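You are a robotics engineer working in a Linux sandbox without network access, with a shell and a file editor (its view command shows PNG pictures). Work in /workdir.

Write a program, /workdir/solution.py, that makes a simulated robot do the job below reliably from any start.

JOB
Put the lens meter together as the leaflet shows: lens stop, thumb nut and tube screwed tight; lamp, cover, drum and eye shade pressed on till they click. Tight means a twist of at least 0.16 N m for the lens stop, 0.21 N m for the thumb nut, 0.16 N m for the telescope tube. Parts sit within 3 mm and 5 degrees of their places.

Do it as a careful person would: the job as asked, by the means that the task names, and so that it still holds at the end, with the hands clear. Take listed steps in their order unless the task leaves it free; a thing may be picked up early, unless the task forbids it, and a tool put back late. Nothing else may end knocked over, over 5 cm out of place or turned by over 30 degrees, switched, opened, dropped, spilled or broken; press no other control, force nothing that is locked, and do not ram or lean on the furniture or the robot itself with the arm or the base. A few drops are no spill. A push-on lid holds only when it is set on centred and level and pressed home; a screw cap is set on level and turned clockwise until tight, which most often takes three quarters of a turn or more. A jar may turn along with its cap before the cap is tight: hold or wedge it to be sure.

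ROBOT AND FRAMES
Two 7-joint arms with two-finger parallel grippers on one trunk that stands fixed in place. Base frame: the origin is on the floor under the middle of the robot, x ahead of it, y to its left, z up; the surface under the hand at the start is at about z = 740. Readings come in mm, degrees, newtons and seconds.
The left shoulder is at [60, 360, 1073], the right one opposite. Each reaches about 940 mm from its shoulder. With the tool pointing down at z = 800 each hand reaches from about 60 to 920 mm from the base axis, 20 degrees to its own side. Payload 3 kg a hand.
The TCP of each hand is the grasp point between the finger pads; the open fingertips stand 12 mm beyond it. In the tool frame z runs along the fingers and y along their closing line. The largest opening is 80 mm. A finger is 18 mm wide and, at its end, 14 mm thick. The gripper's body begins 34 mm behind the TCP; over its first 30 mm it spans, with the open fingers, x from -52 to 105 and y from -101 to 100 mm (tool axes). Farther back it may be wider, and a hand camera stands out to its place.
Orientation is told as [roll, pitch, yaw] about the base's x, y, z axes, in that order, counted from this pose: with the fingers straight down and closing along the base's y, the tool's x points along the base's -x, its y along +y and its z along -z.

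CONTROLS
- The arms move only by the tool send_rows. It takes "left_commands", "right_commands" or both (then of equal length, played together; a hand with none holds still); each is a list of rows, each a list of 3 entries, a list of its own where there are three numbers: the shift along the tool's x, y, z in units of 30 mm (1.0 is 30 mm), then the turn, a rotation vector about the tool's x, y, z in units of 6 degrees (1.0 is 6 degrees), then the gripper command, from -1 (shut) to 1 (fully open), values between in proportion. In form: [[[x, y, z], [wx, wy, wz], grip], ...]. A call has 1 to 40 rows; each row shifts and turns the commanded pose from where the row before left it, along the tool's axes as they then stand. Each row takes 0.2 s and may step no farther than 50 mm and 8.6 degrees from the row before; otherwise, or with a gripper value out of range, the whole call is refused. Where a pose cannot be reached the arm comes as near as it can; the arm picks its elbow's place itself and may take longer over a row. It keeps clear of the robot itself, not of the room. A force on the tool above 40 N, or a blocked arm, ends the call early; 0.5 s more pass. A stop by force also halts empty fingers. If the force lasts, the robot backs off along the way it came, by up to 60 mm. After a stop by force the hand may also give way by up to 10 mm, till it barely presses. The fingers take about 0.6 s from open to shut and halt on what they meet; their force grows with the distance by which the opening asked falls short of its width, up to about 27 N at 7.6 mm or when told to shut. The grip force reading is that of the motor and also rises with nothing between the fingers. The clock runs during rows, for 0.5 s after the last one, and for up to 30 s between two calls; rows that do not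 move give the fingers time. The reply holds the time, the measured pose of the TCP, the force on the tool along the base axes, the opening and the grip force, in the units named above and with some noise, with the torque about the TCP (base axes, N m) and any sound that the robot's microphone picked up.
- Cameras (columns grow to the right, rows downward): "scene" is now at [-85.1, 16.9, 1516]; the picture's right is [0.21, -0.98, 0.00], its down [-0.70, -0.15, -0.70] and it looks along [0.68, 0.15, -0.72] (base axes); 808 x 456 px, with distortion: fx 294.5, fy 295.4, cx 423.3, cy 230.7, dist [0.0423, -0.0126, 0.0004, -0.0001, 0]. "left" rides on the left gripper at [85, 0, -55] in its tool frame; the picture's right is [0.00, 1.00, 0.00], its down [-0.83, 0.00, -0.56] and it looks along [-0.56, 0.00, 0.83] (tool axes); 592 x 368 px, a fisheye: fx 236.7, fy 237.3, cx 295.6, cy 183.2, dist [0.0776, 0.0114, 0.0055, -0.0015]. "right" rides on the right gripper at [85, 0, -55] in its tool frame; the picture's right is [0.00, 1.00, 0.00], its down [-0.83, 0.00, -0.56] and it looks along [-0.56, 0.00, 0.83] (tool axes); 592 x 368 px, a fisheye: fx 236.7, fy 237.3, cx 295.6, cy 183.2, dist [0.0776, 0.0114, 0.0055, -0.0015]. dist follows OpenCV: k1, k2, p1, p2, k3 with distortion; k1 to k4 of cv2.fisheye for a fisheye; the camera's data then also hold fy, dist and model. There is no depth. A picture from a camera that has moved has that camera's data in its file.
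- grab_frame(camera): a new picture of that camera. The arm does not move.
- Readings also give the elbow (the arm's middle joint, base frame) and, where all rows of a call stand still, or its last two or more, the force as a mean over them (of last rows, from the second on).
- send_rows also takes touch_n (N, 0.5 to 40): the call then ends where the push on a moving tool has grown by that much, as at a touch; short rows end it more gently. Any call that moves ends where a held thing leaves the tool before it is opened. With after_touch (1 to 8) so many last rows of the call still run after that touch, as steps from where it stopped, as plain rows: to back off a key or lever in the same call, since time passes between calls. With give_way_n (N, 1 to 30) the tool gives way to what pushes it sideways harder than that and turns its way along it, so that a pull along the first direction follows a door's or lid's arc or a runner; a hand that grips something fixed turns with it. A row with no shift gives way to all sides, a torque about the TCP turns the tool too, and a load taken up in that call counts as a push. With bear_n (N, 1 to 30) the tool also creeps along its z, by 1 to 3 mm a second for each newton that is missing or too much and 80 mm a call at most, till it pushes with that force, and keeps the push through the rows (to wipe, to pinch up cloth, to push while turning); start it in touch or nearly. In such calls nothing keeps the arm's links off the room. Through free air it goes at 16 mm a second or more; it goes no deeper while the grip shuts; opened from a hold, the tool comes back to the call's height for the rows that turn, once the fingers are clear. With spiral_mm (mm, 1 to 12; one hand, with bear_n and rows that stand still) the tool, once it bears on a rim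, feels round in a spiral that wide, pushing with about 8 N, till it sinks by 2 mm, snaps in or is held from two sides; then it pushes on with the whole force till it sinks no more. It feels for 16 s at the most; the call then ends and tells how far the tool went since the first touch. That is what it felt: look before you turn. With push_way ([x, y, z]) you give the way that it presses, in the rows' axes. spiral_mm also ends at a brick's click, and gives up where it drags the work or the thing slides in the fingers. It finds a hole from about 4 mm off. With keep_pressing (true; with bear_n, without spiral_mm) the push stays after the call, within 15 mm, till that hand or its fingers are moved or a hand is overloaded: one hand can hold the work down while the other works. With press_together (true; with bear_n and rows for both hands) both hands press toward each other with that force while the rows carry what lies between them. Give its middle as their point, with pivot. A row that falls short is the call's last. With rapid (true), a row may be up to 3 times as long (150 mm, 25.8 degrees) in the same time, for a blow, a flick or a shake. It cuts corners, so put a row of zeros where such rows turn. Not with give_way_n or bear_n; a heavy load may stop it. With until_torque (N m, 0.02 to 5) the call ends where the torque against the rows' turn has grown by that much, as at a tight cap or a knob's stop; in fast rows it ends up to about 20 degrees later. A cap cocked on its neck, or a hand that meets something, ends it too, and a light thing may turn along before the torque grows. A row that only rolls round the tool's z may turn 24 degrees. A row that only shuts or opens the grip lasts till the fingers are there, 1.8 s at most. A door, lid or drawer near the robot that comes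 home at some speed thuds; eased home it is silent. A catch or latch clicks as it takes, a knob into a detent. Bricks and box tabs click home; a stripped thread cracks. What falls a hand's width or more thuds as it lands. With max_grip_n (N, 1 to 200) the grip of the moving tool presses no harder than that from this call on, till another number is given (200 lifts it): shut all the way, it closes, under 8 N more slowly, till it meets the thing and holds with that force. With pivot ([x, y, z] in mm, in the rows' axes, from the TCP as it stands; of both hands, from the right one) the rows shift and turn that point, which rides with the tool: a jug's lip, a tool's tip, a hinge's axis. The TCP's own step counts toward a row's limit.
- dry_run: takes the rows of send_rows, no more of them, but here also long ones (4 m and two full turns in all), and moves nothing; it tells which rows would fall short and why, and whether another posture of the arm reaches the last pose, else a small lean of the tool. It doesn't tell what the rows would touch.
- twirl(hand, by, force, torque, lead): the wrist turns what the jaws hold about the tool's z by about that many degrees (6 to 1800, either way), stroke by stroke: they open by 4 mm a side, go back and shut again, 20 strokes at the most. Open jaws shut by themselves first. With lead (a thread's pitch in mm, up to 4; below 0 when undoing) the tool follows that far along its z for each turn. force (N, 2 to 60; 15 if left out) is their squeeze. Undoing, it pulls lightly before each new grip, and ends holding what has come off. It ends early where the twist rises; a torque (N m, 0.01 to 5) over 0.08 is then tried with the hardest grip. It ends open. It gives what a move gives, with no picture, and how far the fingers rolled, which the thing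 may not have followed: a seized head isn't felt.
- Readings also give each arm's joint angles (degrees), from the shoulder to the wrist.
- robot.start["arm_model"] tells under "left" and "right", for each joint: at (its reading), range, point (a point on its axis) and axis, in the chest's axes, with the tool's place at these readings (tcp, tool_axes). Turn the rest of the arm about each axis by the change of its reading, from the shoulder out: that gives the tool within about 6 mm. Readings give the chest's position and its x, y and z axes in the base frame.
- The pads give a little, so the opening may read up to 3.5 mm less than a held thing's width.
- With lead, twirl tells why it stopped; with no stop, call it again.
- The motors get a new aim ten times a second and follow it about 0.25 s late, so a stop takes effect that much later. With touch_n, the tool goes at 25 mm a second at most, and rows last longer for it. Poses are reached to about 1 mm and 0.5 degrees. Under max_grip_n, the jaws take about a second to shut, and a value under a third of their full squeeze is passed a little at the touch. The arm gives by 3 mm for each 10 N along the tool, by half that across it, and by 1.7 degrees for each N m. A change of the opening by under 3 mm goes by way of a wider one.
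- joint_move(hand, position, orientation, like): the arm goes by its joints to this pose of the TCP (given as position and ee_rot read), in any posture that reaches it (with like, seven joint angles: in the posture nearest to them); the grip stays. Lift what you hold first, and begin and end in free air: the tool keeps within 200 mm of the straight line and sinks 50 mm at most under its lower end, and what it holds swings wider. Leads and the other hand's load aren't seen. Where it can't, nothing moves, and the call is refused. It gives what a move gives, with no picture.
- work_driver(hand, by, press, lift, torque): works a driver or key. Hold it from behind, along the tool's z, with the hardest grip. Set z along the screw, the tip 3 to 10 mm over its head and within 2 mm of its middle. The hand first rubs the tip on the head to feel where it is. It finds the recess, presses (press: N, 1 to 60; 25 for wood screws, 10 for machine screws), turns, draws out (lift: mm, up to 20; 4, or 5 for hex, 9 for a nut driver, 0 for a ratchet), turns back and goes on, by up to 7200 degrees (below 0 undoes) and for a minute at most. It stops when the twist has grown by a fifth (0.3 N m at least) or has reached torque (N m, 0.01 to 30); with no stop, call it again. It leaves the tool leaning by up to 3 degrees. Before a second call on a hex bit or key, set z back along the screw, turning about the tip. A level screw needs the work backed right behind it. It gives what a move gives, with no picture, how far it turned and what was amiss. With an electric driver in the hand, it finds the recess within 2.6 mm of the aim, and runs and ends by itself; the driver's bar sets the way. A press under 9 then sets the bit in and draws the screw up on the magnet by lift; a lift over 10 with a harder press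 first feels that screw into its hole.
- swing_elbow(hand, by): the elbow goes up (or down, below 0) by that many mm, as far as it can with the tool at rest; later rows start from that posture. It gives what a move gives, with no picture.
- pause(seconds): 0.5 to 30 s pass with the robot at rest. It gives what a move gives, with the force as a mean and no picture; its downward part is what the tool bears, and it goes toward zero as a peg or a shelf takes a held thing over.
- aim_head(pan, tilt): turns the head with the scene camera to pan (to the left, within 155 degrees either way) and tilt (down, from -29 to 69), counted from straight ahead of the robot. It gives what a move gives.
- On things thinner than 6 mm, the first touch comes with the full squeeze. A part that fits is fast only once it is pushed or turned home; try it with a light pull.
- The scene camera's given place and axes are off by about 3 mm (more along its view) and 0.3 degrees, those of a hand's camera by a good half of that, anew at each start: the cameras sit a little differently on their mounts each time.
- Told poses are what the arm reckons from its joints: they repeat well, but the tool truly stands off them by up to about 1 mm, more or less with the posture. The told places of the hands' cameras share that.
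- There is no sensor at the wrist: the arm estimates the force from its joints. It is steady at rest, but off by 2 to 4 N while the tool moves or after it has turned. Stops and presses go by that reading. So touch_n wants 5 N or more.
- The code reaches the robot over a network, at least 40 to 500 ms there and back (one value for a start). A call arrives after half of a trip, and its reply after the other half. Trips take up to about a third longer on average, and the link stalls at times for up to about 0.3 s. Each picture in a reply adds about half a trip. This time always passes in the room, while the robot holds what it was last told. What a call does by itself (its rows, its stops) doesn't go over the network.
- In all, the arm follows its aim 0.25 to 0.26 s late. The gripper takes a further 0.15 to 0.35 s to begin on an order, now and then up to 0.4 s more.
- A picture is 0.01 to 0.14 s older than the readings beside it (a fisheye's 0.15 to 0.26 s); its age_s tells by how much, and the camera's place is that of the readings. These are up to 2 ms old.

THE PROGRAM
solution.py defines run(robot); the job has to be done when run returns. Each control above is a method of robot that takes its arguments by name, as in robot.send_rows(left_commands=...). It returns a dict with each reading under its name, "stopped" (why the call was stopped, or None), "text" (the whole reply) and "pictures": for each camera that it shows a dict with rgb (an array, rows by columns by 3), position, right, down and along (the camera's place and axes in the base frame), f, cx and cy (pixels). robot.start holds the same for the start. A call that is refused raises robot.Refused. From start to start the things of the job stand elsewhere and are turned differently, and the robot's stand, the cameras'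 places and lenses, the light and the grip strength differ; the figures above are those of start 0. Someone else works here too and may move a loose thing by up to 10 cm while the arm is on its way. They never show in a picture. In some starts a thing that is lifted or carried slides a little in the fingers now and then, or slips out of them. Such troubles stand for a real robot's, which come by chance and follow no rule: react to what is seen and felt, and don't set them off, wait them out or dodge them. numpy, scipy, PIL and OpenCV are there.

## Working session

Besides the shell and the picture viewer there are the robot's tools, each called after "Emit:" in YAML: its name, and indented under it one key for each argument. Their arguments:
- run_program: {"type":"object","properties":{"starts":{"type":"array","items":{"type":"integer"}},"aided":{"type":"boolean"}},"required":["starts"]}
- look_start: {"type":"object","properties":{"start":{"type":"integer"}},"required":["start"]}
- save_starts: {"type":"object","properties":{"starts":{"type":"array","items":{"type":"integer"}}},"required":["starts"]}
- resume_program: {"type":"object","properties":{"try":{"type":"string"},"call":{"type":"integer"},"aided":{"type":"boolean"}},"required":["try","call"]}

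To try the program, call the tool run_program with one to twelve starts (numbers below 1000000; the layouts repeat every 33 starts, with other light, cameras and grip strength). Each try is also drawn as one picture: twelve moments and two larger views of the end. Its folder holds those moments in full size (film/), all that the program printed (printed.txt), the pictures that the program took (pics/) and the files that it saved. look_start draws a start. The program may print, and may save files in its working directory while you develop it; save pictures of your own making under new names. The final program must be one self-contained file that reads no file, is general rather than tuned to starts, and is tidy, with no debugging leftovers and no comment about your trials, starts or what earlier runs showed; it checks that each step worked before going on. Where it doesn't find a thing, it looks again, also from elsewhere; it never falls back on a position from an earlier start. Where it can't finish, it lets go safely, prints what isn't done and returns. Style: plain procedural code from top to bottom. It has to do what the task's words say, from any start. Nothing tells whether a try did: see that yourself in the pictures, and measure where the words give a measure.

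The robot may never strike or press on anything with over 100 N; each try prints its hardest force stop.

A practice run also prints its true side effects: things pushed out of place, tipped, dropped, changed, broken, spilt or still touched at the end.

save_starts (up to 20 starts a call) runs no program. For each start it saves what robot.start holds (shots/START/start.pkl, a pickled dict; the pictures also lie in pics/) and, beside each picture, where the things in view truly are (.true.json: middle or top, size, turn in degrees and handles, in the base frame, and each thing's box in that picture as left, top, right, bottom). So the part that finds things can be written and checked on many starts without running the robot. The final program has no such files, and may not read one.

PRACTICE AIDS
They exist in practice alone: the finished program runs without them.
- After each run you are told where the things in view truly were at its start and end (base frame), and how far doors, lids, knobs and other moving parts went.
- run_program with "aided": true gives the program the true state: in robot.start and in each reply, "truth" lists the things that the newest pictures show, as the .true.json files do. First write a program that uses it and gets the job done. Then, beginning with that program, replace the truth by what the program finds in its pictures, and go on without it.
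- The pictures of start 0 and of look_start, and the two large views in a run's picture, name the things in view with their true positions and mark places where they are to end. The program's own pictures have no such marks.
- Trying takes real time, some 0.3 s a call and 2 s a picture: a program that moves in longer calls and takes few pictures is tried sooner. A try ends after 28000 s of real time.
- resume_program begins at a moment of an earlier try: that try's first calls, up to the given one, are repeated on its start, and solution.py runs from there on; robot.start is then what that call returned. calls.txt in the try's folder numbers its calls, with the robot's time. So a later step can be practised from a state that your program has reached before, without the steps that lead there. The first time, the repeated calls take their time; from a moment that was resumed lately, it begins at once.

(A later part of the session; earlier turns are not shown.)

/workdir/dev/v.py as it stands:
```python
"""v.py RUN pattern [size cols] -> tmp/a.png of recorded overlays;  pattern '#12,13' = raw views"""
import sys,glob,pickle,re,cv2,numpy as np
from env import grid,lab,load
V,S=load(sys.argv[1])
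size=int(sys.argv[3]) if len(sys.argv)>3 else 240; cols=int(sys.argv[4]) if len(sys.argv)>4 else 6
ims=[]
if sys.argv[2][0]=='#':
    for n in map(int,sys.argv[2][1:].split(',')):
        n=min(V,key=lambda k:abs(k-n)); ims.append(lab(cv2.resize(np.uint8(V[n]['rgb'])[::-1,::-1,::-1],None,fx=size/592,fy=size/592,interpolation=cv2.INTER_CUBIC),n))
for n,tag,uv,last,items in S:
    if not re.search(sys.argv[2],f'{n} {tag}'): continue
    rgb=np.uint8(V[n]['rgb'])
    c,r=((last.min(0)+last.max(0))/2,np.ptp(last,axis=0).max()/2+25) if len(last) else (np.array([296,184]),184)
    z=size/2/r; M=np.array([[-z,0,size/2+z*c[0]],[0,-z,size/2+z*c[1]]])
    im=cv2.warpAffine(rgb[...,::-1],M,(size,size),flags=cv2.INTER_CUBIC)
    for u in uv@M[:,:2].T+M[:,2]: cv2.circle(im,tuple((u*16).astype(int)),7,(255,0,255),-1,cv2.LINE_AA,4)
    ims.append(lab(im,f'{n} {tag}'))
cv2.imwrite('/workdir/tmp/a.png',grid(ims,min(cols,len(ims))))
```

Emit:
run_program:
  starts: [0,1,5,6,8,9,10,11,14,21,29,30]
  aided: true

```text
start 0: the program ran to its end; ended at 1560 s after 834 calls; force stops 0; side effects: none; picture: runs/016_start0/film.png
truly, at the start (base frame, mm): meter base middle [733.0, 152.0, 823.0], turned -86.0 degrees; battery middle [831.0, 274.0, 764.0], turned 104.0 degrees; battery middle [522.0, 260.0, 764.0], turned 116.0 degrees; axis wheel middle [655.0, 454.0, 746.0], turned 101.0 degrees; marker pad middle [583.0, 125.0, 747.0], turned -143.0 degrees; lens table middle [912.0, 356.0, 749.0], turned 20.0 degrees; marker arm middle [580.0, 14.0, 750.0], turned -55.0 degrees; marker pin middle [691.0, -26.0, 753.0], turned 165.0 degrees; marker pin middle [645.0, 10.0, 753.0], turned 149.0 degrees; marker pin middle [761.0, 361.0, 753.0], turned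 177.0 degrees; telescope bridge middle [713.0, -105.0, 753.0], turned 86.0 degrees; eyepiece middle [740.0, -15.0, 756.0], turned 162.0 degrees; battery cover middle [724.0, 279.0, 751.0], turned -11.0 degrees; target lamp middle [891.0, 475.0, 752.0], turned 133.0 degrees; lens stop middle [579.0, 187.0, 762.0], turned -115.0 degrees; power drum middle [705.0, 378.0, 750.0], turned 167.0 degrees
truly, at the end (base frame, mm): meter base middle [733.0, 152.0, 823.0], turned -86.0 degrees; axis wheel middle [726.0, 151.0, 786.0], turned 75.0 degrees; marker pad middle [696.0, 92.0, 787.0], turned -86.0 degrees; lens table middle [762.0, 155.0, 837.0], turned -86.0 degrees; marker arm middle [709.0, 92.0, 821.0], turned -86.0 degrees; marker pin middle [676.0, 90.0, 823.0], turned 129.0 degrees; marker pin middle [695.0, 91.0, 824.0], turned 123.0 degrees; marker pin middle [714.0, 93.0, 824.0], turned -179.0 degrees; telescope bridge middle [766.0, 155.0, 878.0], turned -86.0 degrees; eyepiece middle [740.0, -15.0, 756.0], turned 162.0 degrees; battery cover middle [661.0, 190.0, 792.0], turned 94.0 degrees; lens stop middle [726.0, 152.0, 815.0], turned -111.0 degrees; power drum middle [718.0, 205.0, 790.0], turned 111.0 degrees; thumb nut middle [804.0, 157.0, 898.0], turned -171.0 degrees; telescope tube middle [785.0, -255.0, 762.0], turned -70.0 degrees; eye shade middle [775.0, -189.0, 747.0], turned 62.0 degrees
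truly, parts that move: yellow left temple turns from 0 (shut) to 89 (open) degrees: 0 at the start, 0 to 0 on the way, 0 at the end; purple right temple turns from 0 (shut) to 89 (open) degrees: 0 at the start, 0 to 0 on the way, 0 at the end; purple left temple turns from 0 (shut) to 89 (open) degrees: 0 at the start, 0 to 0 on the way, 0 at the end
Setback: the robot refused a move (it found no way there; nothing moved).
Setback: no hand can take the tube to its place.
Setback: the robot refused a move (it found no way there; nothing moved).
Setback: no hand can take the tube to its place.
Setback: no hand can take the tube to its place.
Setback: no hand can take the tube to its place.
Setback: no hand can take the tube to its place.
Setback: no hand can take the tube to its place.
Stopped: the tube could not be fitted.
Not done: the tube is not fitted; the eyepiece is not fitted; the shade is not fitted.

start 1: the program ran to its end; ended at 1451 s after 805 calls; force stops 0; side effects: none; picture: runs/016_start1/film.png
truly, at the start (base frame, mm): meter base middle [666.0, -42.0, 823.0], turned 7.0 degrees; battery middle [526.0, 63.0, 764.0], turned 158.0 degrees; battery middle [549.0, 16.0, 764.0], turned -114.0 degrees; axis wheel middle [784.0, 194.0, 746.0], turned -68.0 degrees; marker pad middle [601.0, 109.0, 747.0], turned 154.0 degrees; lens table middle [741.0, 331.0, 749.0], turned -175.0 degrees; marker arm middle [505.0, -100.0, 750.0], turned 98.0 degrees; marker pin middle [706.0, 264.0, 753.0], turned -70.0 degrees; marker pin middle [684.0, 132.0, 753.0], turned -171.0 degrees; marker pin middle [716.0, 106.0, 753.0], turned 36.0 degrees; telescope bridge middle [624.0, -334.0, 753.0], turned -2.0 degrees; eyepiece middle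 [509.0, -161.0, 756.0], turned 129.0 degrees; battery cover middle [509.0, -47.0, 751.0], turned 2.0 degrees; target lamp middle [574.0, 356.0, 752.0], turned 41.0 degrees; lens stop middle [582.0, 231.0, 762.0], turned -71.0 degrees; power drum middle [638.0, 190.0, 750.0], turned 98.0 degrees
truly, at the end (base frame, mm): meter base middle [665.0, -43.0, 823.0], turned 7.0 degrees; axis wheel middle [666.0, -49.0, 786.0], turned -41.0 degrees; marker pad middle [728.0, -77.0, 787.0], turned 7.0 degrees; lens table middle [661.0, -13.0, 837.0], turned -172.0 degrees; marker arm middle [726.0, -63.0, 821.0], turned 7.0 degrees; marker pin middle [726.0, -59.0, 824.0], turned 131.0 degrees; marker pin middle [728.0, -77.0, 824.0], turned 131.0 degrees; marker pin middle [730.0, -97.0, 823.0], turned -48.0 degrees; telescope bridge middle [661.0, -10.0, 878.0], turned 7.0 degrees; eyepiece middle [665.0, -50.0, 913.0], turned 135.0 degrees; battery cover middle [631.0, -116.0, 792.0], turned 7.0 degrees; lens stop middle [666.0, -50.0, 815.0], turned -15.0 degrees; power drum middle [613.0, -60.0, 790.0], turned 65.0 degrees; thumb nut middle [657.0, 28.0, 898.0], turned -129.0 degrees; telescope tube middle [666.0, -50.0, 889.0], turned 86.0 degrees; eye shade middle [665.0, -50.0, 931.0], turned -48.0 degrees
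Setback: the battery slipped.
Setback: the battery is not where it was.
Setback: the robot refused a move (it found no way there; nothing moved).
Setback: the bridge slid in the fingers.
All done.

start 5: the program ran to its end; ended at 1460 s after 818 calls; force stops 0; side effects: lm pin on the floor; picture: runs/016_start5/film.png
truly, at the start (base frame, mm): meter base middle [635.0, -73.0, 823.0], turned -83.0 degrees; battery middle [418.0, 99.0, 764.0], turned 8.0 degrees; battery middle [632.0, 192.0, 764.0], turned 135.0 degrees; axis wheel middle [738.0, 97.0, 746.0], turned -99.0 degrees; marker pad middle [823.0, 117.0, 747.0], turned 149.0 degrees; lens table middle [562.0, 54.0, 749.0], turned 180.0 degrees; marker arm middle [589.0, -197.0, 750.0], turned -96.0 degrees; marker pin middle [547.0, 225.0, 753.0], turned 76.0 degrees; marker pin middle [648.0, 73.0, 753.0], turned -135.0 degrees; marker pin middle [612.0, 291.0, 753.0], turned -86.0 degrees; telescope bridge middle [549.0, -272.0, 753.0], turned -87.0 degrees; eyepiece middle [448.0, -267.0, 756.0], turned 69.0 degrees; battery cover middle [475.0, -44.0, 751.0], turned -172.0 degrees; target lamp middle [505.0, 11.0, 752.0], turned -144.0 degrees; lens stop middle [639.0, 245.0, 762.0], turned 160.0 degrees; power drum middle [576.0, 133.0, 750.0], turned 168.0 degrees
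truly, at the end (base frame, mm): meter base middle [632.0, -65.0, 823.0], turned -88.0 degrees; axis wheel middle [625.0, -64.0, 786.0], turned -57.0 degrees; marker pad middle [592.0, -125.0, 787.0], turned 92.0 degrees; lens table middle [662.0, -64.0, 837.0], turned 92.0 degrees; marker arm middle [606.0, -124.0, 821.0], turned -88.0 degrees; marker pin middle [611.0, -124.0, 824.0], turned -87.0 degrees; marker pin middle [592.0, -124.0, 824.0], turned 126.0 degrees; telescope bridge middle [665.0, -64.0, 878.0], turned -88.0 degrees; eyepiece middle [625.0, -67.0, 917.0], turned 101.0 degrees; battery cover middle [561.0, -24.0, 792.0], turned -88.0 degrees; lens stop middle [625.0, -65.0, 815.0], turned 132.0 degrees; power drum middle [619.0, -11.0, 790.0], turned 139.0 degrees; thumb nut middle [703.0, -62.0, 898.0], turned -133.0 degrees; telescope tube middle [625.0, -65.0, 889.0], turned 92.0 degrees; eye shade middle [627.0, -70.0, 936.0], turned -20.0 degrees; hand nut middle [473.0, 560.0, 878.0], turned -90.0 degrees
Setback: the pin slid in the fingers.
Setback: the robot refused a move (it found no way there; nothing moved).
Setback: the bridge is not where it was.
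All done.

start 6: the program ran to its end; ended at 1314 s after 671 calls; force stops 0; side effects: none; picture: runs/016_start6/film.png
truly, at the start (base frame, mm): meter base middle [616.0, -343.0, 823.0], turned 91.0 degrees; battery middle [602.0, -79.0, 764.0], turned 174.0 degrees; battery middle [698.0, -224.0, 764.0], turned 174.0 degrees; axis wheel middle [760.0, -187.0, 746.0], turned -173.0 degrees; marker pad middle [778.0, -12.0, 747.0], turned 69.0 degrees; lens table middle [535.0, -85.0, 749.0], turned 66.0 degrees; marker arm middle [464.0, -418.0, 750.0], turned -146.0 degrees; marker pin middle [521.0, -231.0, 753.0], turned 140.0 degrees; marker pin middle [487.0, -308.0, 753.0], turned 13.0 degrees; marker pin middle [618.0, -132.0, 753.0], turned -121.0 degrees; telescope bridge middle [607.0, -587.0, 753.0], turned 177.0 degrees; eyepiece middle [613.0, -697.0, 756.0], turned 140.0 degrees; battery cover middle [569.0, -208.0, 751.0], turned -113.0 degrees; target lamp middle [709.0, -49.0, 752.0], turned -89.0 degrees; lens stop middle [607.0, -21.0, 762.0], turned -79.0 degrees; power drum middle [635.0, -189.0, 750.0], turned -111.0 degrees
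truly, at the end (base frame, mm): meter base middle [616.0, -343.0, 823.0], turned 91.0 degrees; battery middle [685.0, -395.0, 772.0], turned 155.0 degrees; battery middle [685.0, -374.0, 772.0], turned -65.0 degrees; axis wheel middle [623.0, -342.0, 786.0], turned 48.0 degrees; marker pad middle [656.0, -283.0, 787.0], turned -89.0 degrees; lens table middle [586.0, -343.0, 837.0], turned -89.0 degrees; marker arm middle [643.0, -284.0, 821.0], turned 91.0 degrees; marker pin middle [657.0, -284.0, 824.0], turned -175.0 degrees; marker pin middle [677.0, -284.0, 823.0], turned -156.0 degrees; marker pin middle [638.0, -284.0, 824.0], turned -151.0 degrees; telescope bridge middle [583.0, -343.0, 878.0], turned 91.0 degrees; eyepiece middle [623.0, -342.0, 913.0], turned 172.0 degrees; battery cover middle [686.0, -384.0, 792.0], turned 91.0 degrees; target lamp middle [623.0, -343.0, 805.0], turned 52.0 degrees; lens stop middle [623.0, -343.0, 815.0], turned -87.0 degrees; power drum middle [628.0, -396.0, 790.0], turned 140.0 degrees
All done.

start 8: the program ran to its end; ended at 1825 s after 1008 calls; force stops 0; side effects: lm shade on the floor; picture: runs/016_start8/film.png
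truly, at the start (base frame, mm): meter base middle [659.0, -4.0, 823.0], turned -88.0 degrees; battery middle [579.0, 232.0, 764.0], turned 123.0 degrees; battery middle [484.0, 277.0, 764.0], turned -67.0 degrees; axis wheel middle [507.0, -34.0, 746.0], turned -166.0 degrees; marker pad middle [819.0, 81.0, 747.0], turned -104.0 degrees; lens table middle [788.0, 302.0, 749.0], turned -159.0 degrees; marker arm middle [744.0, -377.0, 750.0], turned -35.0 degrees; marker pin middle [765.0, 148.0, 753.0], turned 108.0 degrees; marker pin middle [707.0, 112.0, 753.0], turned -125.0 degrees; marker pin middle [703.0, -175.0, 753.0], turned -16.0 degrees; telescope bridge middle [553.0, -215.0, 753.0], turned -132.0 degrees; eyepiece middle [593.0, -364.0, 756.0], turned 105.0 degrees; battery cover middle [579.0, 138.0, 751.0], turned -90.0 degrees; target lamp middle [611.0, 191.0, 752.0], turned 61.0 degrees; lens stop middle [519.0, 46.0, 762.0], turned 7.0 degrees; power drum middle [684.0, 164.0, 750.0], turned -150.0 degrees
truly, at the end (base frame, mm): meter base middle [659.0, -3.0, 823.0], turned -88.0 degrees; axis wheel middle [651.0, -4.0, 786.0], turned 116.0 degrees; marker pad middle [618.0, -62.0, 787.0], turned -88.0 degrees; lens table middle [689.0, -2.0, 837.0], turned 92.0 degrees; marker arm middle [633.0, -62.0, 821.0], turned -88.0 degrees; marker pin middle [619.0, -62.0, 824.0], turned 81.0 degrees; marker pin middle [600.0, -63.0, 823.0], turned -33.0 degrees; marker pin middle [638.0, -62.0, 824.0], turned -77.0 degrees; telescope bridge middle [692.0, -3.0, 878.0], turned -88.0 degrees; eyepiece middle [652.0, -3.0, 913.0], turned 134.0 degrees; battery cover middle [589.0, 38.0, 792.0], turned -89.0 degrees; lens stop middle [652.0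, -4.0, 815.0], turned 13.0 degrees; power drum middle [647.0, 50.0, 790.0], turned -158.0 degrees; thumb nut middle [730.0, -1.0, 898.0], turned 167.0 degrees; telescope tube middle [652.0, -4.0, 889.0], turned 133.0 degrees; hand nut middle [523.0, 610.0, 878.0], turned -90.0 degrees
Setback: the table slipped.
Setback: the shade slipped.
Setback: no shade is in sight.
Setback: no shade is in sight.
Setback: no shade is in sight.
Setback: no shade is in sight.
Setback: no shade is in sight.
Setback: no shade is in sight.
Stopped: the shade could not be fitted.
Not done: the shade is not fitted.

start 9: the program ran to its end; ended at 842 s after 388 calls; force stops 0; side effects: none; picture: runs/016_start9/film.png
truly, at the start (base frame, mm): meter base middle [788.0, -18.0, 823.0], turned -87.0 degrees; battery middle [931.0, 258.0, 764.0], turned -127.0 degrees; battery middle [662.0, 278.0, 764.0], turned -35.0 degrees; axis wheel middle [779.0, 246.0, 746.0], turned 82.0 degrees; marker pad middle [816.0, 126.0, 747.0], turned -84.0 degrees; lens table middle [629.0, 338.0, 749.0], turned 2.0 degrees; marker arm middle [592.0, 29.0, 750.0], turned 151.0 degrees; marker pin middle [786.0, 86.0, 753.0], turned -30.0 degrees; marker pin middle [705.0, 87.0, 753.0], turned 123.0 degrees; marker pin middle [689.0, 191.0, 753.0], turned 100.0 degrees; telescope bridge middle [710.0, -225.0, 753.0], turned 95.0 degrees; eyepiece middle [598.0, -306.0, 756.0], turned 167.0 degrees; battery cover middle [634.0, -109.0, 751.0], turned 162.0 degrees; target lamp middle [648.0, 53.0, 752.0], turned 79.0 degrees; lens stop middle [738.0, 164.0, 762.0], turned 127.0 degrees; power drum middle [885.0, 117.0, 750.0], turned -100.0 degrees
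truly, at the end (base frame, mm): meter base middle [788.0, -18.0, 823.0], turned -87.0 degrees; battery middle [931.0, 258.0, 764.0], turned -127.0 degrees; battery middle [662.0, 278.0, 764.0], turned -35.0 degrees; axis wheel middle [779.0, 246.0, 746.0], turned 82.0 degrees; marker pad middle [816.0, 126.0, 747.0], turned -84.0 degrees; lens table middle [629.0, 338.0, 749.0], turned 2.0 degrees; marker arm middle [592.0, 29.0, 750.0], turned 151.0 degrees; marker pin middle [705.0, 87.0, 753.0], turned 123.0 degrees; marker pin middle [689.0, 191.0, 753.0], turned 100.0 degrees; telescope bridge middle [710.0, -225.0, 753.0], turned 95.0 degrees; eyepiece middle [598.0, -306.0, 756.0], turned 167.0 degrees; battery cover middle [634.0, -109.0, 751.0], turned 162.0 degrees; target lamp middle [601.0, -172.0, 748.0], turned -64.0 degrees; lens stop middle [738.0, 164.0, 762.0], turned 127.0 degrees; power drum middle [885.0, 117.0, 750.0], turned -100.0 degrees; thumb nut middle [747.0, -336.0, 747.0], turned -87.0 degrees
Setback: the lamp is not where it was.
Setback: the robot refused a move (it found no way there; nothing moved).
Setback: the lamp did not go home.
Setback: the robot refused a move (it found no way there; nothing moved).
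Setback: the robot refused a move (it found no way there; nothing moved).
Setback: the lamp did not go home.
Setback: the robot refused a move (it found no way there; nothing moved).
Stopped: the lamp could not be fitted.
Not done: the lamp is not fitted; the battery is not fitted; the battery is not fitted; the wheel is not fitted; the cover is not fitted; the drum is not fitted; the stop is not fitted; the table is not fitted; the pad is not fitted; the arm is not fitted; the pin is not fitted; the pin is not fitted; the pin is not fitted; the bridge is not fitted; the nut is not fitted; the tube is not fitted; the eyepiece is not fitted; the shade is not fitted.

start 10: the program ran to its end; ended at 1492 s after 630 calls; force stops 0; side effects: none; picture: runs/016_start10/film.png
truly, at the start (base frame, mm): meter base middle [714.0, 90.0, 823.0], turned -90.0 degrees; battery middle [614.0, 420.0, 764.0], turned 105.0 degrees; battery middle [916.0, 303.0, 764.0], turned -92.0 degrees; axis wheel middle [669.0, 341.0, 746.0], turned -94.0 degrees; marker pad middle [816.0, 275.0, 747.0], turned 145.0 degrees; lens table middle [896.0, 396.0, 749.0], turned -149.0 degrees; marker arm middle [619.0, -44.0, 750.0], turned 100.0 degrees; marker pin middle [763.0, 211.0, 753.0], turned 122.0 degrees; marker pin middle [736.0, 316.0, 753.0], turned 107.0 degrees; marker pin middle [617.0, 355.0, 753.0], turned -59.0 degrees; telescope bridge middle [559.0, 94.0, 753.0], turned -167.0 degrees; eyepiece middle [659.0, -178.0, 756.0], turned 174.0 degrees; battery cover middle [639.0, 208.0, 751.0], turned 180.0 degrees; target lamp middle [792.0, 339.0, 752.0], turned -129.0 degrees; lens stop middle [854.0, 188.0, 762.0], turned 96.0 degrees;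 power drum middle [705.0, -20.0, 750.0], turned 107.0 degrees
truly, at the end (base frame, mm): meter base middle [714.0, 90.0, 823.0], turned -90.0 degrees; battery middle [644.0, 144.0, 772.0], turned 76.0 degrees; battery middle [916.0, 303.0, 764.0], turned -92.0 degrees; axis wheel middle [669.0, 341.0, 746.0], turned -94.0 degrees; marker pad middle [816.0, 275.0, 747.0], turned 145.0 degrees; lens table middle [896.0, 396.0, 749.0], turned -149.0 degrees; marker arm middle [619.0, -44.0, 750.0], turned 100.0 degrees; marker pin middle [763.0, 211.0, 753.0], turned 122.0 degrees; marker pin middle [736.0, 316.0, 753.0], turned 107.0 degrees; marker pin middle [617.0, 355.0, 753.0], turned -59.0 degrees; telescope bridge middle [559.0, 94.0, 753.0], turned -167.0 degrees; eyepiece middle [659.0, -178.0, 756.0], turned 174.0 degrees; battery cover middle [639.0, 208.0, 751.0], turned 180.0 degrees; target lamp middle [707.0, 90.0, 805.0], turned -128.0 degrees; lens stop middle [854.0, 188.0, 762.0], turned 96.0 degrees; power drum middle [705.0, -20.0, 750.0], turned 107.0 degrees
Setback: no battery is in sight.
Setback: the robot refused a move (it found no way there; nothing moved).
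Setback: no battery is in sight.
Setback: no battery is in sight.
Setback: the robot refused a move (it found no way there; nothing moved).
Setback: no battery is in sight.
Setback: no battery is in sight.
Setback: the robot refused a move (it found no way there; nothing moved).
Setback: no battery is in sight.
Setback: no battery is in sight.
Stopped: the battery could not be fitted.
Not done: the battery is not fitted; the wheel is not fitted; the cover is not fitted; the drum is not fitted; the stop is not fitted; the table is not fitted; the pad is not fitted; the arm is not fitted; the pin is not fitted; the pin is not fitted; the pin is not fitted; the bridge is not fitted; the nut is not fitted; the tube is not fitted; the eyepiece is not fitted; the shade is not fitted.

start 11: the program ran to its end; ended at 1045 s after 581 calls; force stops 0; side effects: none; picture: runs/016_start11/film.png
truly, at the start (base frame, mm): meter base middle [511.0, 233.0, 823.0], turned -89.0 degrees; battery middle [533.0, 347.0, 764.0], turned -175.0 degrees; battery middle [504.0, 431.0, 764.0], turned 54.0 degrees; axis wheel middle [353.0, 213.0, 746.0], turned 180.0 degrees; marker pad middle [601.0, 497.0, 747.0], turned -115.0 degrees; lens table middle [709.0, 458.0, 749.0], turned 120.0 degrees; marker arm middle [495.0, 94.0, 750.0], turned -94.0 degrees; marker pin middle [317.0, 328.0, 753.0], turned -34.0 degrees; marker pin middle [542.0, 411.0, 753.0], turned -8.0 degrees; telescope bridge middle [487.0, 21.0, 753.0], turned 81.0 degrees; eyepiece middle [366.0, -5.0, 756.0], turned 37.0 degrees; battery cover middle [444.0, 501.0, 751.0], turned 95.0 degrees; target lamp middle [385.0, 140.0, 752.0], turned 105.0 degrees; lens stop middle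 [454.0, 393.0, 762.0], turned -154.0 degrees; power drum middle [608.0, 110.0, 750.0], turned 169.0 degrees; thumb nut middle [408.0, -143.0, 747.0], turned -15.0 degrees
truly, at the end (base frame, mm): meter base middle [511.0, 233.0, 823.0], turned -89.0 degrees; axis wheel middle [504.0, 232.0, 786.0], turned 131.0 degrees; marker pad middle [470.0, 173.0, 787.0], turned -89.0 degrees; lens table middle [541.0, 234.0, 837.0], turned -89.0 degrees; marker arm middle [484.0, 174.0, 821.0], turned -89.0 degrees; marker pin middle [317.0, 328.0, 753.0], turned -34.0 degrees; marker pin middle [767.0, 315.0, 753.0], turned -7.0 degrees; marker pin middle [488.0, 174.0, 824.0], turned -35.0 degrees; telescope bridge middle [487.0, 21.0, 753.0], turned 81.0 degrees; eyepiece middle [366.0, -5.0, 756.0], turned 37.0 degrees; battery cover middle [441.0, 274.0, 792.0], turned 91.0 degrees; lens stop middle [504.0, 232.0, 815.0], turned -43.0 degrees; power drum middle [499.0, 286.0, 790.0], turned 130.0 degrees; thumb nut middle [408.0, -143.0, 747.0], turned -15.0 degrees; telescope tube middle [581.0, -96.0, 762.0], turned 148.0 degrees; eye shade middle [465.0, -105.0, 747.0], turned -170.0 degrees
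Setback: the robot refused a move (it found no way there; nothing moved).
Setback: the robot refused a move (it found no way there; nothing moved).
Setback: the robot refused a move (it found no way there; nothing moved).
Setback: the robot refused a move (it found no way there; nothing moved).
Setback: the robot refused a move (it found no way there; nothing moved).
Setback: the robot refused a move (it found no way there; nothing moved).
Setback: the robot refused a move (it found no way there; nothing moved).
Setback: the robot refused a move (it found no way there; nothing moved).
Stopped: the pin could not be fitted.
Not done: the pin is not fitted; the pin is not fitted; the bridge is not fitted; the nut is not fitted; the tube is not fitted; the eyepiece is not fitted; the shade is not fitted.

start 14: the program ran to its end; ended at 805 s after 375 calls; force stops 1, the hardest at 43 N; side effects: none; picture: runs/016_start14/film.png
truly, at the start (base frame, mm): meter base middle [630.0, -166.0, 823.0], turned -89.0 degrees; battery middle [498.0, -76.0, 764.0], turned 8.0 degrees; battery middle [713.0, 60.0, 764.0], turned -113.0 degrees; axis wheel middle [810.0, -45.0, 746.0], turned 166.0 degrees; marker pad middle [721.0, 198.0, 747.0], turned 78.0 degrees; lens table middle [631.0, 146.0, 749.0], turned 168.0 degrees; marker arm middle [465.0, -284.0, 750.0], turned 48.0 degrees; marker pin middle [672.0, 104.0, 753.0], turned -143.0 degrees; marker pin middle [633.0, 10.0, 753.0], turned -147.0 degrees; marker pin middle [509.0, 56.0, 753.0], turned 41.0 degrees; telescope bridge middle [547.0, -378.0, 753.0], turned -94.0 degrees; eyepiece middle [576.0, -473.0, 756.0], turned -88.0 degrees; battery cover middle [452.0, -207.0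, 751.0], turned -171.0 degrees; target lamp middle [832.0, 70.0, 752.0], turned 10.0 degrees; lens stop middle [577.0, 46.0, 762.0], turned 135.0 degrees; power drum middle [453.0, -144.0, 750.0], turned -59.0 degrees
truly, at the end (base frame, mm): meter base middle [629.0, -166.0, 823.0], turned -89.0 degrees; battery middle [560.0, -135.0, 772.0], turned -61.0 degrees; battery middle [559.0, -113.0, 772.0], turned -133.0 degrees; axis wheel middle [441.0, -445.0, 767.0], turned -129.0 degrees; marker pad middle [721.0, 198.0, 747.0], turned 78.0 degrees; lens table middle [631.0, 146.0, 749.0], turned 168.0 degrees; marker arm middle [465.0, -284.0, 750.0], turned 48.0 degrees; marker pin middle [672.0, 104.0, 753.0], turned -143.0 degrees; marker pin middle [633.0, 10.0, 753.0], turned -147.0 degrees; marker pin middle [509.0, 56.0, 753.0], turned 41.0 degrees; telescope bridge middle [547.0, -378.0, 753.0], turned -94.0 degrees; eyepiece middle [576.0, -473.0, 756.0], turned -88.0 degrees; battery cover middle [452.0, -207.0, 751.0], turned -171.0 degrees; target lamp middle [622.0, -166.0, 805.0], turned 31.0 degrees; lens stop middle [577.0, 46.0, 762.0], turned 135.0 degrees; power drum middle [453.0, -144.0, 750.0], turned -59.0 degrees
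truly, parts that move: yellow left temple turns from 0 (shut) to 89 (open) degrees: 0 at the start, 0 to 0 on the way, 0 at the end
Setback: the wheel is not where it was.
Setback: the robot refused a move (it found no way there; nothing moved).
Setback: the wheel is not where it was.
Setback: the wheel is not where it was.
Setback: the robot refused a move (it found no way there; nothing moved).
Setback: the right hand did not get where it was sent.
Setback: the wheel is not where it was.
Setback: the wheel is not where it was.
Setback: the wheel is not where it was.
Stopped: the wheel could not be fitted.
Not done: the wheel is not fitted; the cover is not fitted; the drum is not fitted; the stop is not fitted; the table is not fitted; the pad is not fitted; the arm is not fitted; the pin is not fitted; the pin is not fitted; the pin is not fitted; the bridge is not fitted; the nut is not fitted; the tube is not fitted; the eyepiece is not fitted; the shade is not fitted.

start 21: the program ran to its end; ended at 1349 s after 547 calls; force stops 1, the hardest at 40 N; side effects: none; picture: runs/016_start21/film.png
truly, at the start (base frame, mm): meter base middle [640.0, -147.0, 823.0], turned -90.0 degrees; battery middle [861.0, -71.0, 764.0], turned 64.0 degrees; battery middle [430.0, 139.0, 764.0], turned -117.0 degrees; axis wheel middle [578.0, 28.0, 746.0], turned -158.0 degrees; marker pad middle [713.0, -20.0, 747.0], turned 32.0 degrees; lens table middle [834.0, 80.0, 749.0], turned 69.0 degrees; marker arm middle [637.0, -423.0, 750.0], turned 173.0 degrees; marker pin middle [510.0, -60.0, 753.0], turned 65.0 degrees; marker pin middle [527.0, 176.0, 753.0], turned 90.0 degrees; marker pin middle [671.0, -338.0, 753.0], turned 51.0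 degrees; telescope bridge middle [501.0, -370.0, 753.0], turned -89.0 degrees; eyepiece middle [546.0, -272.0, 756.0], turned 150.0 degrees; battery cover middle [459.0, -122.0, 751.0], turned -17.0 degrees; target lamp middle [555.0, 98.0, 752.0], turned 53.0 degrees; lens stop middle [636.0, 155.0, 762.0], turned -95.0 degrees; power drum middle [800.0, -62.0, 750.0], turned 108.0 degrees
truly, at the end (base frame, mm): meter base middle [640.0, -147.0, 823.0], turned -90.0 degrees; battery middle [861.0, -71.0, 764.0], turned 64.0 degrees; battery middle [570.0, -93.0, 772.0], turned -157.0 degrees; axis wheel middle [578.0, 28.0, 746.0], turned -158.0 degrees; marker pad middle [713.0, -20.0, 747.0], turned 32.0 degrees; lens table middle [834.0, 80.0, 749.0], turned 69.0 degrees; marker arm middle [637.0, -423.0, 750.0], turned 173.0 degrees; marker pin middle [510.0, -60.0, 753.0], turned 65.0 degrees; marker pin middle [527.0, 176.0, 753.0], turned 90.0 degrees; marker pin middle [671.0, -338.0, 753.0], turned 51.0 degrees; telescope bridge middle [501.0, -370.0, 753.0], turned -89.0 degrees; eyepiece middle [546.0, -272.0, 756.0], turned 150.0 degrees; battery cover middle [459.0, -122.0, 751.0], turned -17.0 degrees; target lamp middle [633.0, -147.0, 805.0], turned 12.0 degrees; lens stop middle [636.0, 155.0, 762.0], turned -95.0 degrees; power drum middle [800.0, -62.0, 750.0], turned 108.0 degrees
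Setback: the right hand did not get where it was sent.
Setback: no battery is in sight.
Setback: the robot refused a move (it found no way there; nothing moved).
Setback: no battery is in sight.
Setback: no battery is in sight.
Setback: no battery is in sight.
Setback: no battery is in sight.
Setback: the robot refused a move (it found no way there; nothing moved).
Setback: no battery is in sight.
Setback: no battery is in sight.
Stopped: the battery could not be fitted.
Not done: the battery is not fitted; the wheel is not fitted; the cover is not fitted; the drum is not fitted; the stop is not fitted; the table is not fitted; the pad is not fitted; the arm is not fitted; the pin is not fitted; the pin is not fitted; the pin is not fitted; the bridge is not fitted; the nut is not fitted; the tube is not fitted; the eyepiece is not fitted; the shade is not fitted.

start 29: the program ran to its end; ended at 1355 s after 636 calls; force stops 0; side effects: none; picture: runs/016_start29/film.png
truly, at the start (base frame, mm): meter base middle [632.0, -63.0, 823.0], turned -91.0 degrees; battery middle [735.0, 220.0, 764.0], turned 111.0 degrees; battery middle [488.0, -142.0, 764.0], turned -6.0 degrees; axis wheel middle [552.0, 105.0, 746.0], turned 143.0 degrees; marker pad middle [787.0, 231.0, 747.0], turned -34.0 degrees; lens table middle [803.0, 59.0, 749.0], turned 16.0 degrees; marker arm middle [578.0, -210.0, 750.0], turned -94.0 degrees; marker pin middle [667.0, -184.0, 753.0], turned 122.0 degrees; marker pin middle [499.0, 16.0, 753.0], turned -92.0 degrees; marker pin middle [715.0, -170.0, 753.0], turned 18.0 degrees; telescope bridge middle [619.0, -375.0, 753.0], turned 159.0 degrees; eyepiece middle [472.0, -346.0, 756.0], turned 175.0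 degrees; battery cover middle [708.0, 125.0, 751.0], turned 172.0 degrees; target lamp middle [481.0, -20.0, 752.0], turned -140.0 degrees; lens stop middle [552.0, 235.0, 762.0], turned 148.0 degrees; power drum middle [667.0, 193.0, 750.0], turned 140.0 degrees
truly, at the end (base frame, mm): meter base middle [632.0, -63.0, 823.0], turned -91.0 degrees; axis wheel middle [625.0, -63.0, 786.0], turned 151.0 degrees; marker pad middle [589.0, -121.0, 787.0], turned -91.0 degrees; lens table middle [663.0, -64.0, 837.0], turned -91.0 degrees; marker arm middle [603.0, -121.0, 821.0], turned -91.0 degrees; marker pin middle [607.0, -120.0, 824.0], turned 40.0 degrees; marker pin middle [589.0, -121.0, 824.0], turned 137.0 degrees; marker pin middle [570.0, -120.0, 823.0], turned -112.0 degrees; telescope bridge middle [665.0, -64.0, 878.0], turned -91.0 degrees; eyepiece middle [625.0, -63.0, 913.0], turned -157.0 degrees; battery cover middle [564.0, -18.0, 792.0], turned -91.0 degrees; lens stop middle [625.0, -63.0, 815.0], turned 126.0 degrees; power drum middle [623.0, -9.0, 790.0], turned 69.0 degrees; thumb nut middle [703.0, -65.0, 898.0], turned -20.0 degrees; telescope tube middle [625.0, -63.0, 889.0], turned 67.0 degrees; eye shade middle [625.0, -63.0, 931.0], turned -80.0 degrees
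All done.

start 30: the program ran to its end; ended at 1544 s after 917 calls; force stops 6, the hardest at 81 N; side effects: none; picture: runs/016_start30/film.png
truly, at the start (base frame, mm): meter base middle [614.0, 40.0, 823.0], turned -90.0 degrees; battery middle [738.0, 269.0, 764.0], turned -24.0 degrees; battery middle [542.0, 347.0, 764.0], turned 86.0 degrees; axis wheel middle [585.0, 286.0, 746.0], turned 33.0 degrees; marker pad middle [556.0, 187.0, 747.0], turned 16.0 degrees; lens table middle [782.0, 128.0, 749.0], turned 12.0 degrees; marker arm middle [475.0, -94.0, 750.0], turned 24.0 degrees; marker pin middle [461.0, 127.0, 753.0], turned -29.0 degrees; marker pin middle [714.0, 332.0, 753.0], turned 78.0 degrees; marker pin middle [468.0, 9.0, 753.0], turned 138.0 degrees; telescope bridge middle [549.0, -194.0, 753.0], turned -88.0 degrees; eyepiece middle [501.0, -270.0, 756.0], turned 30.0 degrees; battery cover middle [649.0, 173.0, 751.0], turned 155.0 degrees; target lamp middle [420.0, 271.0, 752.0], turned 146.0 degrees; lens stop middle [801.0, 254.0, 762.0], turned -71.0 degrees; power drum middle [467.0, 73.0, 750.0], turned -117.0 degrees
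truly, at the end (base frame, mm): meter base middle [614.0, 40.0, 823.0], turned -90.0 degrees; axis wheel middle [608.0, 40.0, 786.0], turned 160.0 degrees; marker pad middle [572.0, -18.0, 787.0], turned 90.0 degrees; lens table middle [644.0, 39.0, 837.0], turned -90.0 degrees; marker arm middle [586.0, -18.0, 821.0], turned -90.0 degrees; marker pin middle [572.0, -18.0, 824.0], turned 51.0 degrees; marker pin middle [553.0, -17.0, 823.0], turned 63.0 degrees; marker pin middle [590.0, -18.0, 824.0], turned 116.0 degrees; telescope bridge middle [647.0, 40.0, 878.0], turned -90.0 degrees; eyepiece middle [607.0, 40.0, 913.0], turned 59.0 degrees; battery cover middle [545.0, 83.0, 792.0], turned -90.0 degrees; lens stop middle [607.0, 40.0, 815.0], turned -167.0 degrees; power drum middle [603.0, 94.0, 790.0], turned -148.0 degrees; thumb nut middle [685.0, 40.0, 898.0], turned -20.0 degrees; telescope tube middle [607.0, 40.0, 889.0], turned -140.0 degrees; eye shade middle [607.0, 40.0, 931.0], turned -71.0 degrees
Setback: the stop is not where it was.
Setback: the left hand did not get where it was sent.
Setback: the left hand did not get where it was sent.
Setback: the left hand did not get where it was sent.
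Setback: the left hand did not get where it was sent.
Setback: the pin slipped.
Setback: the robot refused a move (it found no way there; nothing moved).
Setback: the robot refused a move (it found no way there; nothing moved).
Setback: the pin did not go home.
All done.
```

```bash
cd /workdir
grep -h END runs/016*/log.txt; sed -n '/^pin #/,$p' runs/016_start5/log.txt | cut -c1-170 | grep -v "touch; line $"
```

```text
END real 2444 cpu 250 clock 1560.0 calls 834 pics 163
END real 2502 cpu 230 clock 1451.1 calls 805 pics 150
END real 2039 cpu 401 clock 1491.9 calls 630 pics 170
END real 1579 cpu 181 clock 1044.7 calls 581 pics 125
END real 1165 cpu 152 clock 804.5 calls 375 pics 92
END real 1822 cpu 344 clock 1349.3 calls 547 pics 146
END real 2332 cpu 182 clock 1354.6 calls 636 pics 102
END real 2554 cpu 127 clock 1544.3 calls 917 pics 157
END real 2469 cpu 202 clock 1459.7 calls 818 pics 138
END real 2169 cpu 76 clock 1313.4 calls 671 pics 105
END real 2812 cpu 184 clock 1824.4 calls 1008 pics 198
END real 1156 cpu 124 clock 841.5 calls 388 pics 85
pin #294 t=514.5 right pitch 0->-0 yaw 50->7 w10 cost 0.2  
  above 0.76 [0.58 0.4 ]
  near 0.69 [-0.24  0.14 -0.  ]
  width 8.7 off [ 0.07 -0.15  0.4 ] [ 0.1  0.2 -0.1]
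  in hand 0.59 0.44 [-0.17 -0.11 -0.23] 0.0 wide 0.75 [-1.24 -0.13  0.35] 4.7 9.2
  base 0.83 [ 0.14 -0.14 -0.07] [0.11 0.1  0.01]
  down [ 0.47  0.56 -0.01]
  seated 0.53 0.53 0.64 [ 0.7  0.7 -1. ]
pin #311 t=543.6 left pitch 0->-0 yaw -10->7 w10 cost 0.6  
  above 0.7 [0.11 0.  ]
  near 0.59 [ 0.28 -0.11 -0.  ]
  width 9.2 off [0.86 0.79 1.1 ] [-0.1 -0.  -0. ]
  in hand 0.46 0.29 [0.17 0.08 0.22] -0.0 wide 0.55 [-1.13  0.08  0.59] 6.4 9.2
SETBACK 325 the pin slid in the fingers
found base 0.7 [645. -72. 771.] 
     lead pin 0.63 [613. 290. 757.] 
     lead pin 0.47 [617. 297. 745.] up [-1.  0. -0.]
     lead pin 0.47 [617. 293. 745.] up [-1.  0.  0.]
     lead pin 0.46 [615. 294. 749.] up [-0.  0. -1.]
     lead pin 0.46 [620. 293. 745.] up [-1. -0.  0.]
  inspect [613.16 290.   757.07]
     maybe pin 0.71 [612. 290. 757.] 
     maybe pin 0.43 [612. 290. 749.] up [-0. -0. -1.]
     maybe pin 0.43 [613. 290. 749.] up [-0.  0. -1.]
     maybe pin 0.43 [612. 290. 749.] up [-0.  0. -1.]
     maybe pin 0.37 [611. 288. 745.] up [-1. -0. -0.]
found pin 0.71 [612. 290. 757.] 
missing []
pin #360 t=642.0 left pitch 0->0 yaw -10->7 w10 cost 0.3  
  above 0.71 [ 0.35 -0.09]
  near 0.57 [ 0.18  0.12 -0.  ]
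  width 9.2 off [ 0.1  -0.11  0.8 ] [-0.1 -0.1  0.1]
  dry row 11, 12, 13 (row 11: joint 1 at its end (1 is at the shoulder); short by 39.0 mm and 1.0 degrees; another posture of the arm reaches the last pose)
SETBACK 372 the robot refused a move (it found no way there; nothing moved)
found base 0.71 [645. -72. 771.] 
     lead pin 0.63 [613. 290. 757.] 
     lead pin 0.46 [621. 295. 745.] up [-1. -0.  0.]
     lead pin 0.44 [620. 294. 745.] up [-1.  0. -0.]
     lead pin 0.44 [617. 296. 749.] up [-0.  0. -1.]
     lead pin 0.43 [619. 300. 745.] up [-1.  0. -0.]
  inspect [613.33 290.   757.07]
     maybe pin 0.72 [613. 290. 757.] 
     maybe pin 0.43 [613. 290. 749.] up [-0. -0. -1.]
     maybe pin 0.43 [613. 290. 749.] up [-0. -0. -1.]
     maybe pin 0.43 [613. 289. 749.] up [-0. -0. -1.]
     maybe pin 0.39 [612. 285. 745.] up [-1. -0.  0.]
found pin 0.72 [613. 290. 757.] 
missing []
pin #407 t=727.0 left pitch 0->-0 yaw -10->177 w10 cost 1.0  
  above 0.72 [0.4  0.07]
  near 0.61 [-0.13  0.14 -0.  ]
  width 9.2 off [-0.12  0.25  0.4 ] [ 0.1 -0.1 -0. ]
  dry row 11, 12, 13 (row 11: joint 1 at its end (1 is at the shoulder); short by 38.0 mm and 15.0 degrees; another posture of the arm reaches the last pose)
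  in hand 0.77 0.44 [-0.05 -0.09 -0.07] -0.0 wide 0.77 [-0.14 -0.09  0.03] -0.1 9.2
  base 0.62 [-0.46  0.6  -0.4 ] [-0.12  0.04 -0.06]
  down [ 0.03 -0.64 -1.28]
  seated 0.57 0.57 0.64 [-0.7  0.  -1.5]
pin #426 t=759.4 left pitch 0->-0 yaw -70->-173 w10 cost 0.9  
  above 0.75 [ 0.35 -0.08]
  near 0.64 [ 0.06  0.22 -0.  ]
  width 9.0 off [ 0.76 -0.54 -0.3 ] [ 0.2  0.  -0.2]
  in hand 0.52 0.48 [ 0.01 -0.21  0.01] -0.0 wide 0.72 [-1.16 -0.2   0.62] 6.4 9.0
  base 0.71 [0.22 0.45 0.33] [-0.15  0.09  0.06]
  down [ 0.82 -1.08  9.31]
    #441 it sank and bears again, or is held from two sides; the commanded pose is now the measured one {'the left tool went since the first touch': [-2.0, -0.4, -11.6]}
  spiral [-1.48 -0.78 -3.09]
  seated 0.62 0.62 0.64 [ 0.   0.7 -2. ]
bridge #444 t=795.6 right pitch 0->-0 yaw 93->97 w42 cost 1.5  
  above 0.87 [0.47 0.9 ]
  near 0.08 [ 0.   -0.01 -0.01]
SETBACK 451 the bridge is not where it was
found base 0.69 [645. -72. 771.] 
     lead bridge 0.82 [ 650. -248.  751.] 
     lead bridge 0.69 [ 650. -249.  755.] up [-0.  0. -1.]
     lead bridge 0.52 [ 679. -247.  755.] up [-0. -0. -1.]
     lead bridge 0.48 [ 645. -256.  755.] up [-0.  0. -1.]
     lead bridge 0.41 [ 667. -248.  751.] 
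  inspect [ 649.9  -248.44  751.03]
     maybe bridge 0.87 [ 650. -247.  751.] 
     maybe bridge 0.7 [ 651. -248.  755.] up [-0. -0. -1.]
     maybe bridge 0.7 [ 650. -248.  755.] up [-0. -0. -1.]
     maybe bridge 0.7 [ 651. -248.  755.] up [-0. -0. -1.]
     maybe bridge 0.68 [ 651. -247.  755.] up [-0. -0. -1.]
found bridge 0.87 [ 650. -247.  751.] 
missing []
bridge #480 t=891.9 right pitch -0->0 yaw 92->97 w42 cost 1.8  
  above 0.88 [0.41 0.13]
  near 0.85 [-0.17  0.05 -0.  ]
  width 42.0 off [-0.33 -0.05 -0.2 ] [-0.    0.2  -0.19]
  in hand 0.73 0.69 [0.07 0.17 0.05] -0.1 wide 0.68 [ 0.34  0.23 -0.14] -0.1 42.0
  base 0.83 [-0.63  0.34  0.12] [-0.05  0.08  0.11]
  down [ 0.11 -0.03  0.75]
  seated 0.7 0.7 0.98 [0. 0. 0.]
nut #497 t=948.3 right pitch -0->-0 yaw 30->27 w29.5 cost 0.1  
  above 0.85 [1.12 0.27]
  near 0.82 [-0.3  -0.02 -0.02]
  width 29.4 off [-0.57  0.33 -0.08] [-0.2  0.   0.2]
  in hand 0.54 0.67 [ 0.04 -0.03  0.06] 0.0 wide 0.83 [-2.38 -0.09  1.82] -1.6 29.4
  base 0.77 [ 0.16 -0.34  0.29] [-0.02  0.05 -0.01]
  down [ 0.42  0.36 -0.06]
  strokes right 85 lean 0.0 cost 2.1
  base 0.8 [ 0.06  0.16 -0.19] [-0.03  0.08 -0.01]
  tighten 0.02 [ 0.04 -0.03 -0.03  0.04  0.15  0.15  0.09  0.17  0.23  0.24  0.14  0.19] [29.2 29.2 29.2 29.2 29.2 29.2 29.2 29.2 29.2 29.2 29.2 29.2]
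  tighten 0.04 [0.25 0.36 0.41] [29.2 29.2 29.2]
  tighten 0.02 [-0.03  0.03  0.05 -0.02 -0.03  0.04  0.08  0.02 -0.06  0.11  0.1   0.05] [28.2 28.2 28.2 28.2 28.2 28.2 28.2 28.2 28.2 28.2 28.2 28.2]
  tighten -0.05 [-0.07 -0.02 -0.01  0.12  0.04 -0.05 -0.01  0.02  0.05 -0.08  0.23  0.16] [29.4 29.4 29.4 29.4 29.4 29.4 29.4 29.4 29.4 29.4 29.4 29.4]
  tighten -0.04 [-0.07 -0.07  0.   -0.11 -0.12 -0.15 -0.14  0.   -0.11 -0.04 -0.21 -0.06] [29.4 29.4 29.4 29.4 29.4 29.4 29.4 29.4 29.4 29.4 29.4 29.4]
  tighten -0.0 [ 0.06  0.09  0.12  0.05  0.02 -0.05 -0.07 -0.06 -0.03  0.07  0.03  0.02] [28.2 28.2 28.2 28.2 28.2 28.2 28.2 28.2 28.2 28.2 28.2 28.2]
  tighten 0.29 [ 0.25  0.27 -0.16 -0.08 -0.19 -0.08  0.32  0.31  0.45] [29.4 29.2 29.2 28.9 28.6 28.2 28.2 28.2 28.3]
  seated 0.68 0.68 0.97 [ 0.7  0.7 -1.5]
tube #715 t=1278.4 right pitch 0->-0 yaw 0->27 w32 cost 0.0  
  above 0.61 [0.68 0.01]
  near 0.59 [-0.06  0.2   0.  ]
  width 32.9 off [0.02 0.59 0.2 ] [-0.1 -0.  -0.1]
  in hand 0.46 0.77 [ 0.33 -0.09  0.42] -0.0 wide 0.71 [ 0.37 -0.05  0.04] -1.7 32.9
  base 0.83 [-0.26  0.26 -0.07] [ 0.12  0.03 -0.15]
  down [-1.23 -0.64 -0.44]
  strokes right 85 lean 0.0 cost 2.1
  base 0.84 [ 0.2  -0.08  0.14] [ 0.   -0.    0.06]
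  tighten 0.33 [0.32 0.54] [32.4 32.5]
  seated 0.72 0.72 0.79 [-0.7  0.   0. ]
eyepiece #777 t=1389.5 right pitch 0->-0 yaw 10->27 w29.6 cost 0.1  
  above 0.71 [0.14 0.37]
  near 0.69 [ 0.46  0.11 -0.01]
  width 28.6 off [-0.33 -0.11  0.81] [-0.1 -0.1 -0.1]
  in hand 0.7 0.71 [ 0.07 -0.    0.1 ] 0.0 wide 0.77 [-0.86 -0.07  1.01] 1.7 28.6
  base 0.8 [ 0.13 -0.04 -0.11] [0.01 0.04 0.04]
  down [0.35 0.04 0.23]
  seated 0.76 0.76 0.92 [ 0.7  0.  -1. ]
shade #794 t=1415.7 right pitch 0->-0 yaw 0->27 w38 cost 0.2  
  above 0.73 [0.51 0.22]
  near 0.48 [0.57 0.05 0.02]
  width 33.8 off [0.01 0.08 0.28] [ 0.1  0.2 -0.2]
  in hand 0.63 0.67 [-0.43 -0.1  -0.59] 0.0 wide 0.63 [-0.29 -0.11 -0.72] 0.2 33.8
  base 0.81 [-0.01  0.46  0.32] [-0.08  0.08  0.  ]
    #808  {'heard': 'snap'}
  down [-0.71 -0.23  0.14]
    #809  {'heard': 'pop'}
    #810  {'heard': 'thud'}
  seated 0.57 0.5 0.92 [-0.7  0.7  5.5]
RESULT [] 0
END real 2469 cpu 202 clock 1459.7 calls 818 pics 138
```

```bash
cd /workdir && grep -E "#80[5-9]|#81[0-1]" runs/016_start5/full.txt | cut -c1-330; echo; grep -h -B1 "pop\|thud\|crack" runs/016*/full.txt | cut -c1-250 | head -40; ls runs/016_start5 runs/016_start5/film | head -30; cd dev; python v.py 016_start5 '#806,811,815,818' 592 2
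```

```text
      #805 1434.6 send_r {'right_commands': 21} p[627.4, -73.8, 956.3] r[-0.2, -0.4, 26.9] F[0.2, -0.7, 2.8] T[0.12, 0.07, 0.1] w33.8 g24.9 q[-1, 25, 31, 106, -16, 53, 10]  
      #807 1436.5 send_r {'right_commands': 3} p[627.6, -74.0, 946.7] r[-0.2, -0.4, 26.9] F[-1.4, -0.7, 3.8] T[0.04, -0.19, 0.05] w33.8 g24.4 q[-1, 26, 31, 106, -17, 52, 10]  
      #808 1438.6 send_r {'right_commands': 7, 'touch_n': 7} p[627.1, -73.8, 937.6] r[-0.1, -0.3, 26.9] F[-1.1, -1.2, 6.5] T[0.2, 0.44, 0.13] w33.8 g24.6 q[-1, 27, 30, 107, -17, 51, 11]  {'heard': 'snap'}
      #809 1440.7 send_r {'right_commands': 2} p[627.0, -73.8, 937.7] r[-0.2, -0.4, 26.9] F[0.9, 0.4, -1.4] T[-0.08, 0.18, 0.04] w41.9 g0.0 q[-1, 26, 30, 107, -17, 51, 11]  {'heard': 'pop'}
      #810 1442.2 send_r {'right_commands': 4} p[627.2, -73.8, 972.7] r[0.1, -0.1, 26.9] F[1.1, 0.2, -4.8] T[0.1, 0.07, -0.15] w41.9 g0.2 q[-1, 24, 31, 105, -15, 55, 9]  {'heard': 'thud'}

  width 9.2 off [-0.21  0.17  0.4 ] [ 0.   0.1 -0. ]
      #356 627.8 send_r {'left_commands': 25} p[614.7, 90.9, 893.0] r[0.3, -0.2, 12.4] F[-1.6, 0.3, 1.3] T[-0.13, -0.06, 0.12] w0.0 g15.4 q[59, 30, -35, 112, 23, 46, 23] stopped in row 17 (left hand): the held thing left the tool; the commanded pose 
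--
  down [-0.71 -0.23  0.14]
      #809 1440.7 send_r {'right_commands': 2} p[627.0, -73.8, 937.7] r[-0.2, -0.4, 26.9] F[0.9, 0.4, -1.4] T[-0.08, 0.18, 0.04] w41.9 g0.0 q[-1, 26, 30, 107, -17, 51, 11]  {'heard': 'pop'}
      #810 1442.2 send_r {'right_commands': 4} p[627.2, -73.8, 972.7] r[0.1, -0.1, 26.9] F[1.1, 0.2, -4.8] T[0.1, 0.07, -0.15] w41.9 g0.2 q[-1, 24, 31, 105, -15, 55, 9]  {'heard': 'thud'}
--
  width 34.8 off [0.14 0.16 0.51] [-0.  -0.3 -0. ]
      #676 1210.2 send_r {'right_commands': 28} p[654.7, -164.9, 962.7] r[0.0, 0.5, -4.7] F[0.0, -0.3, 1.4] T[-0.01, -0.23, -0.3] w0.0 g25.6 q[31, 21, -14, 108, 6, 53, 18] stopped in row 19 (right hand): the held thing left the tool; the commanded po
runs/016_start5:
calls.txt
ck_120.pkl
ck_137.pkl
ck_19.pkl
ck_227.pkl
ck_244.pkl
ck_261.pkl
ck_294.pkl
ck_311.pkl
ck_331.pkl
ck_36.pkl
ck_378.pkl
ck_426.pkl
ck_444.pkl
ck_452.pkl
ck_497.pkl
ck_53.pkl
ck_715.pkl
ck_72.pkl
ck_777.pkl
ck_794.pkl
ck_89.pkl
film
film.png
full.txt
log.txt
pics
printed.txt
solution.py
```

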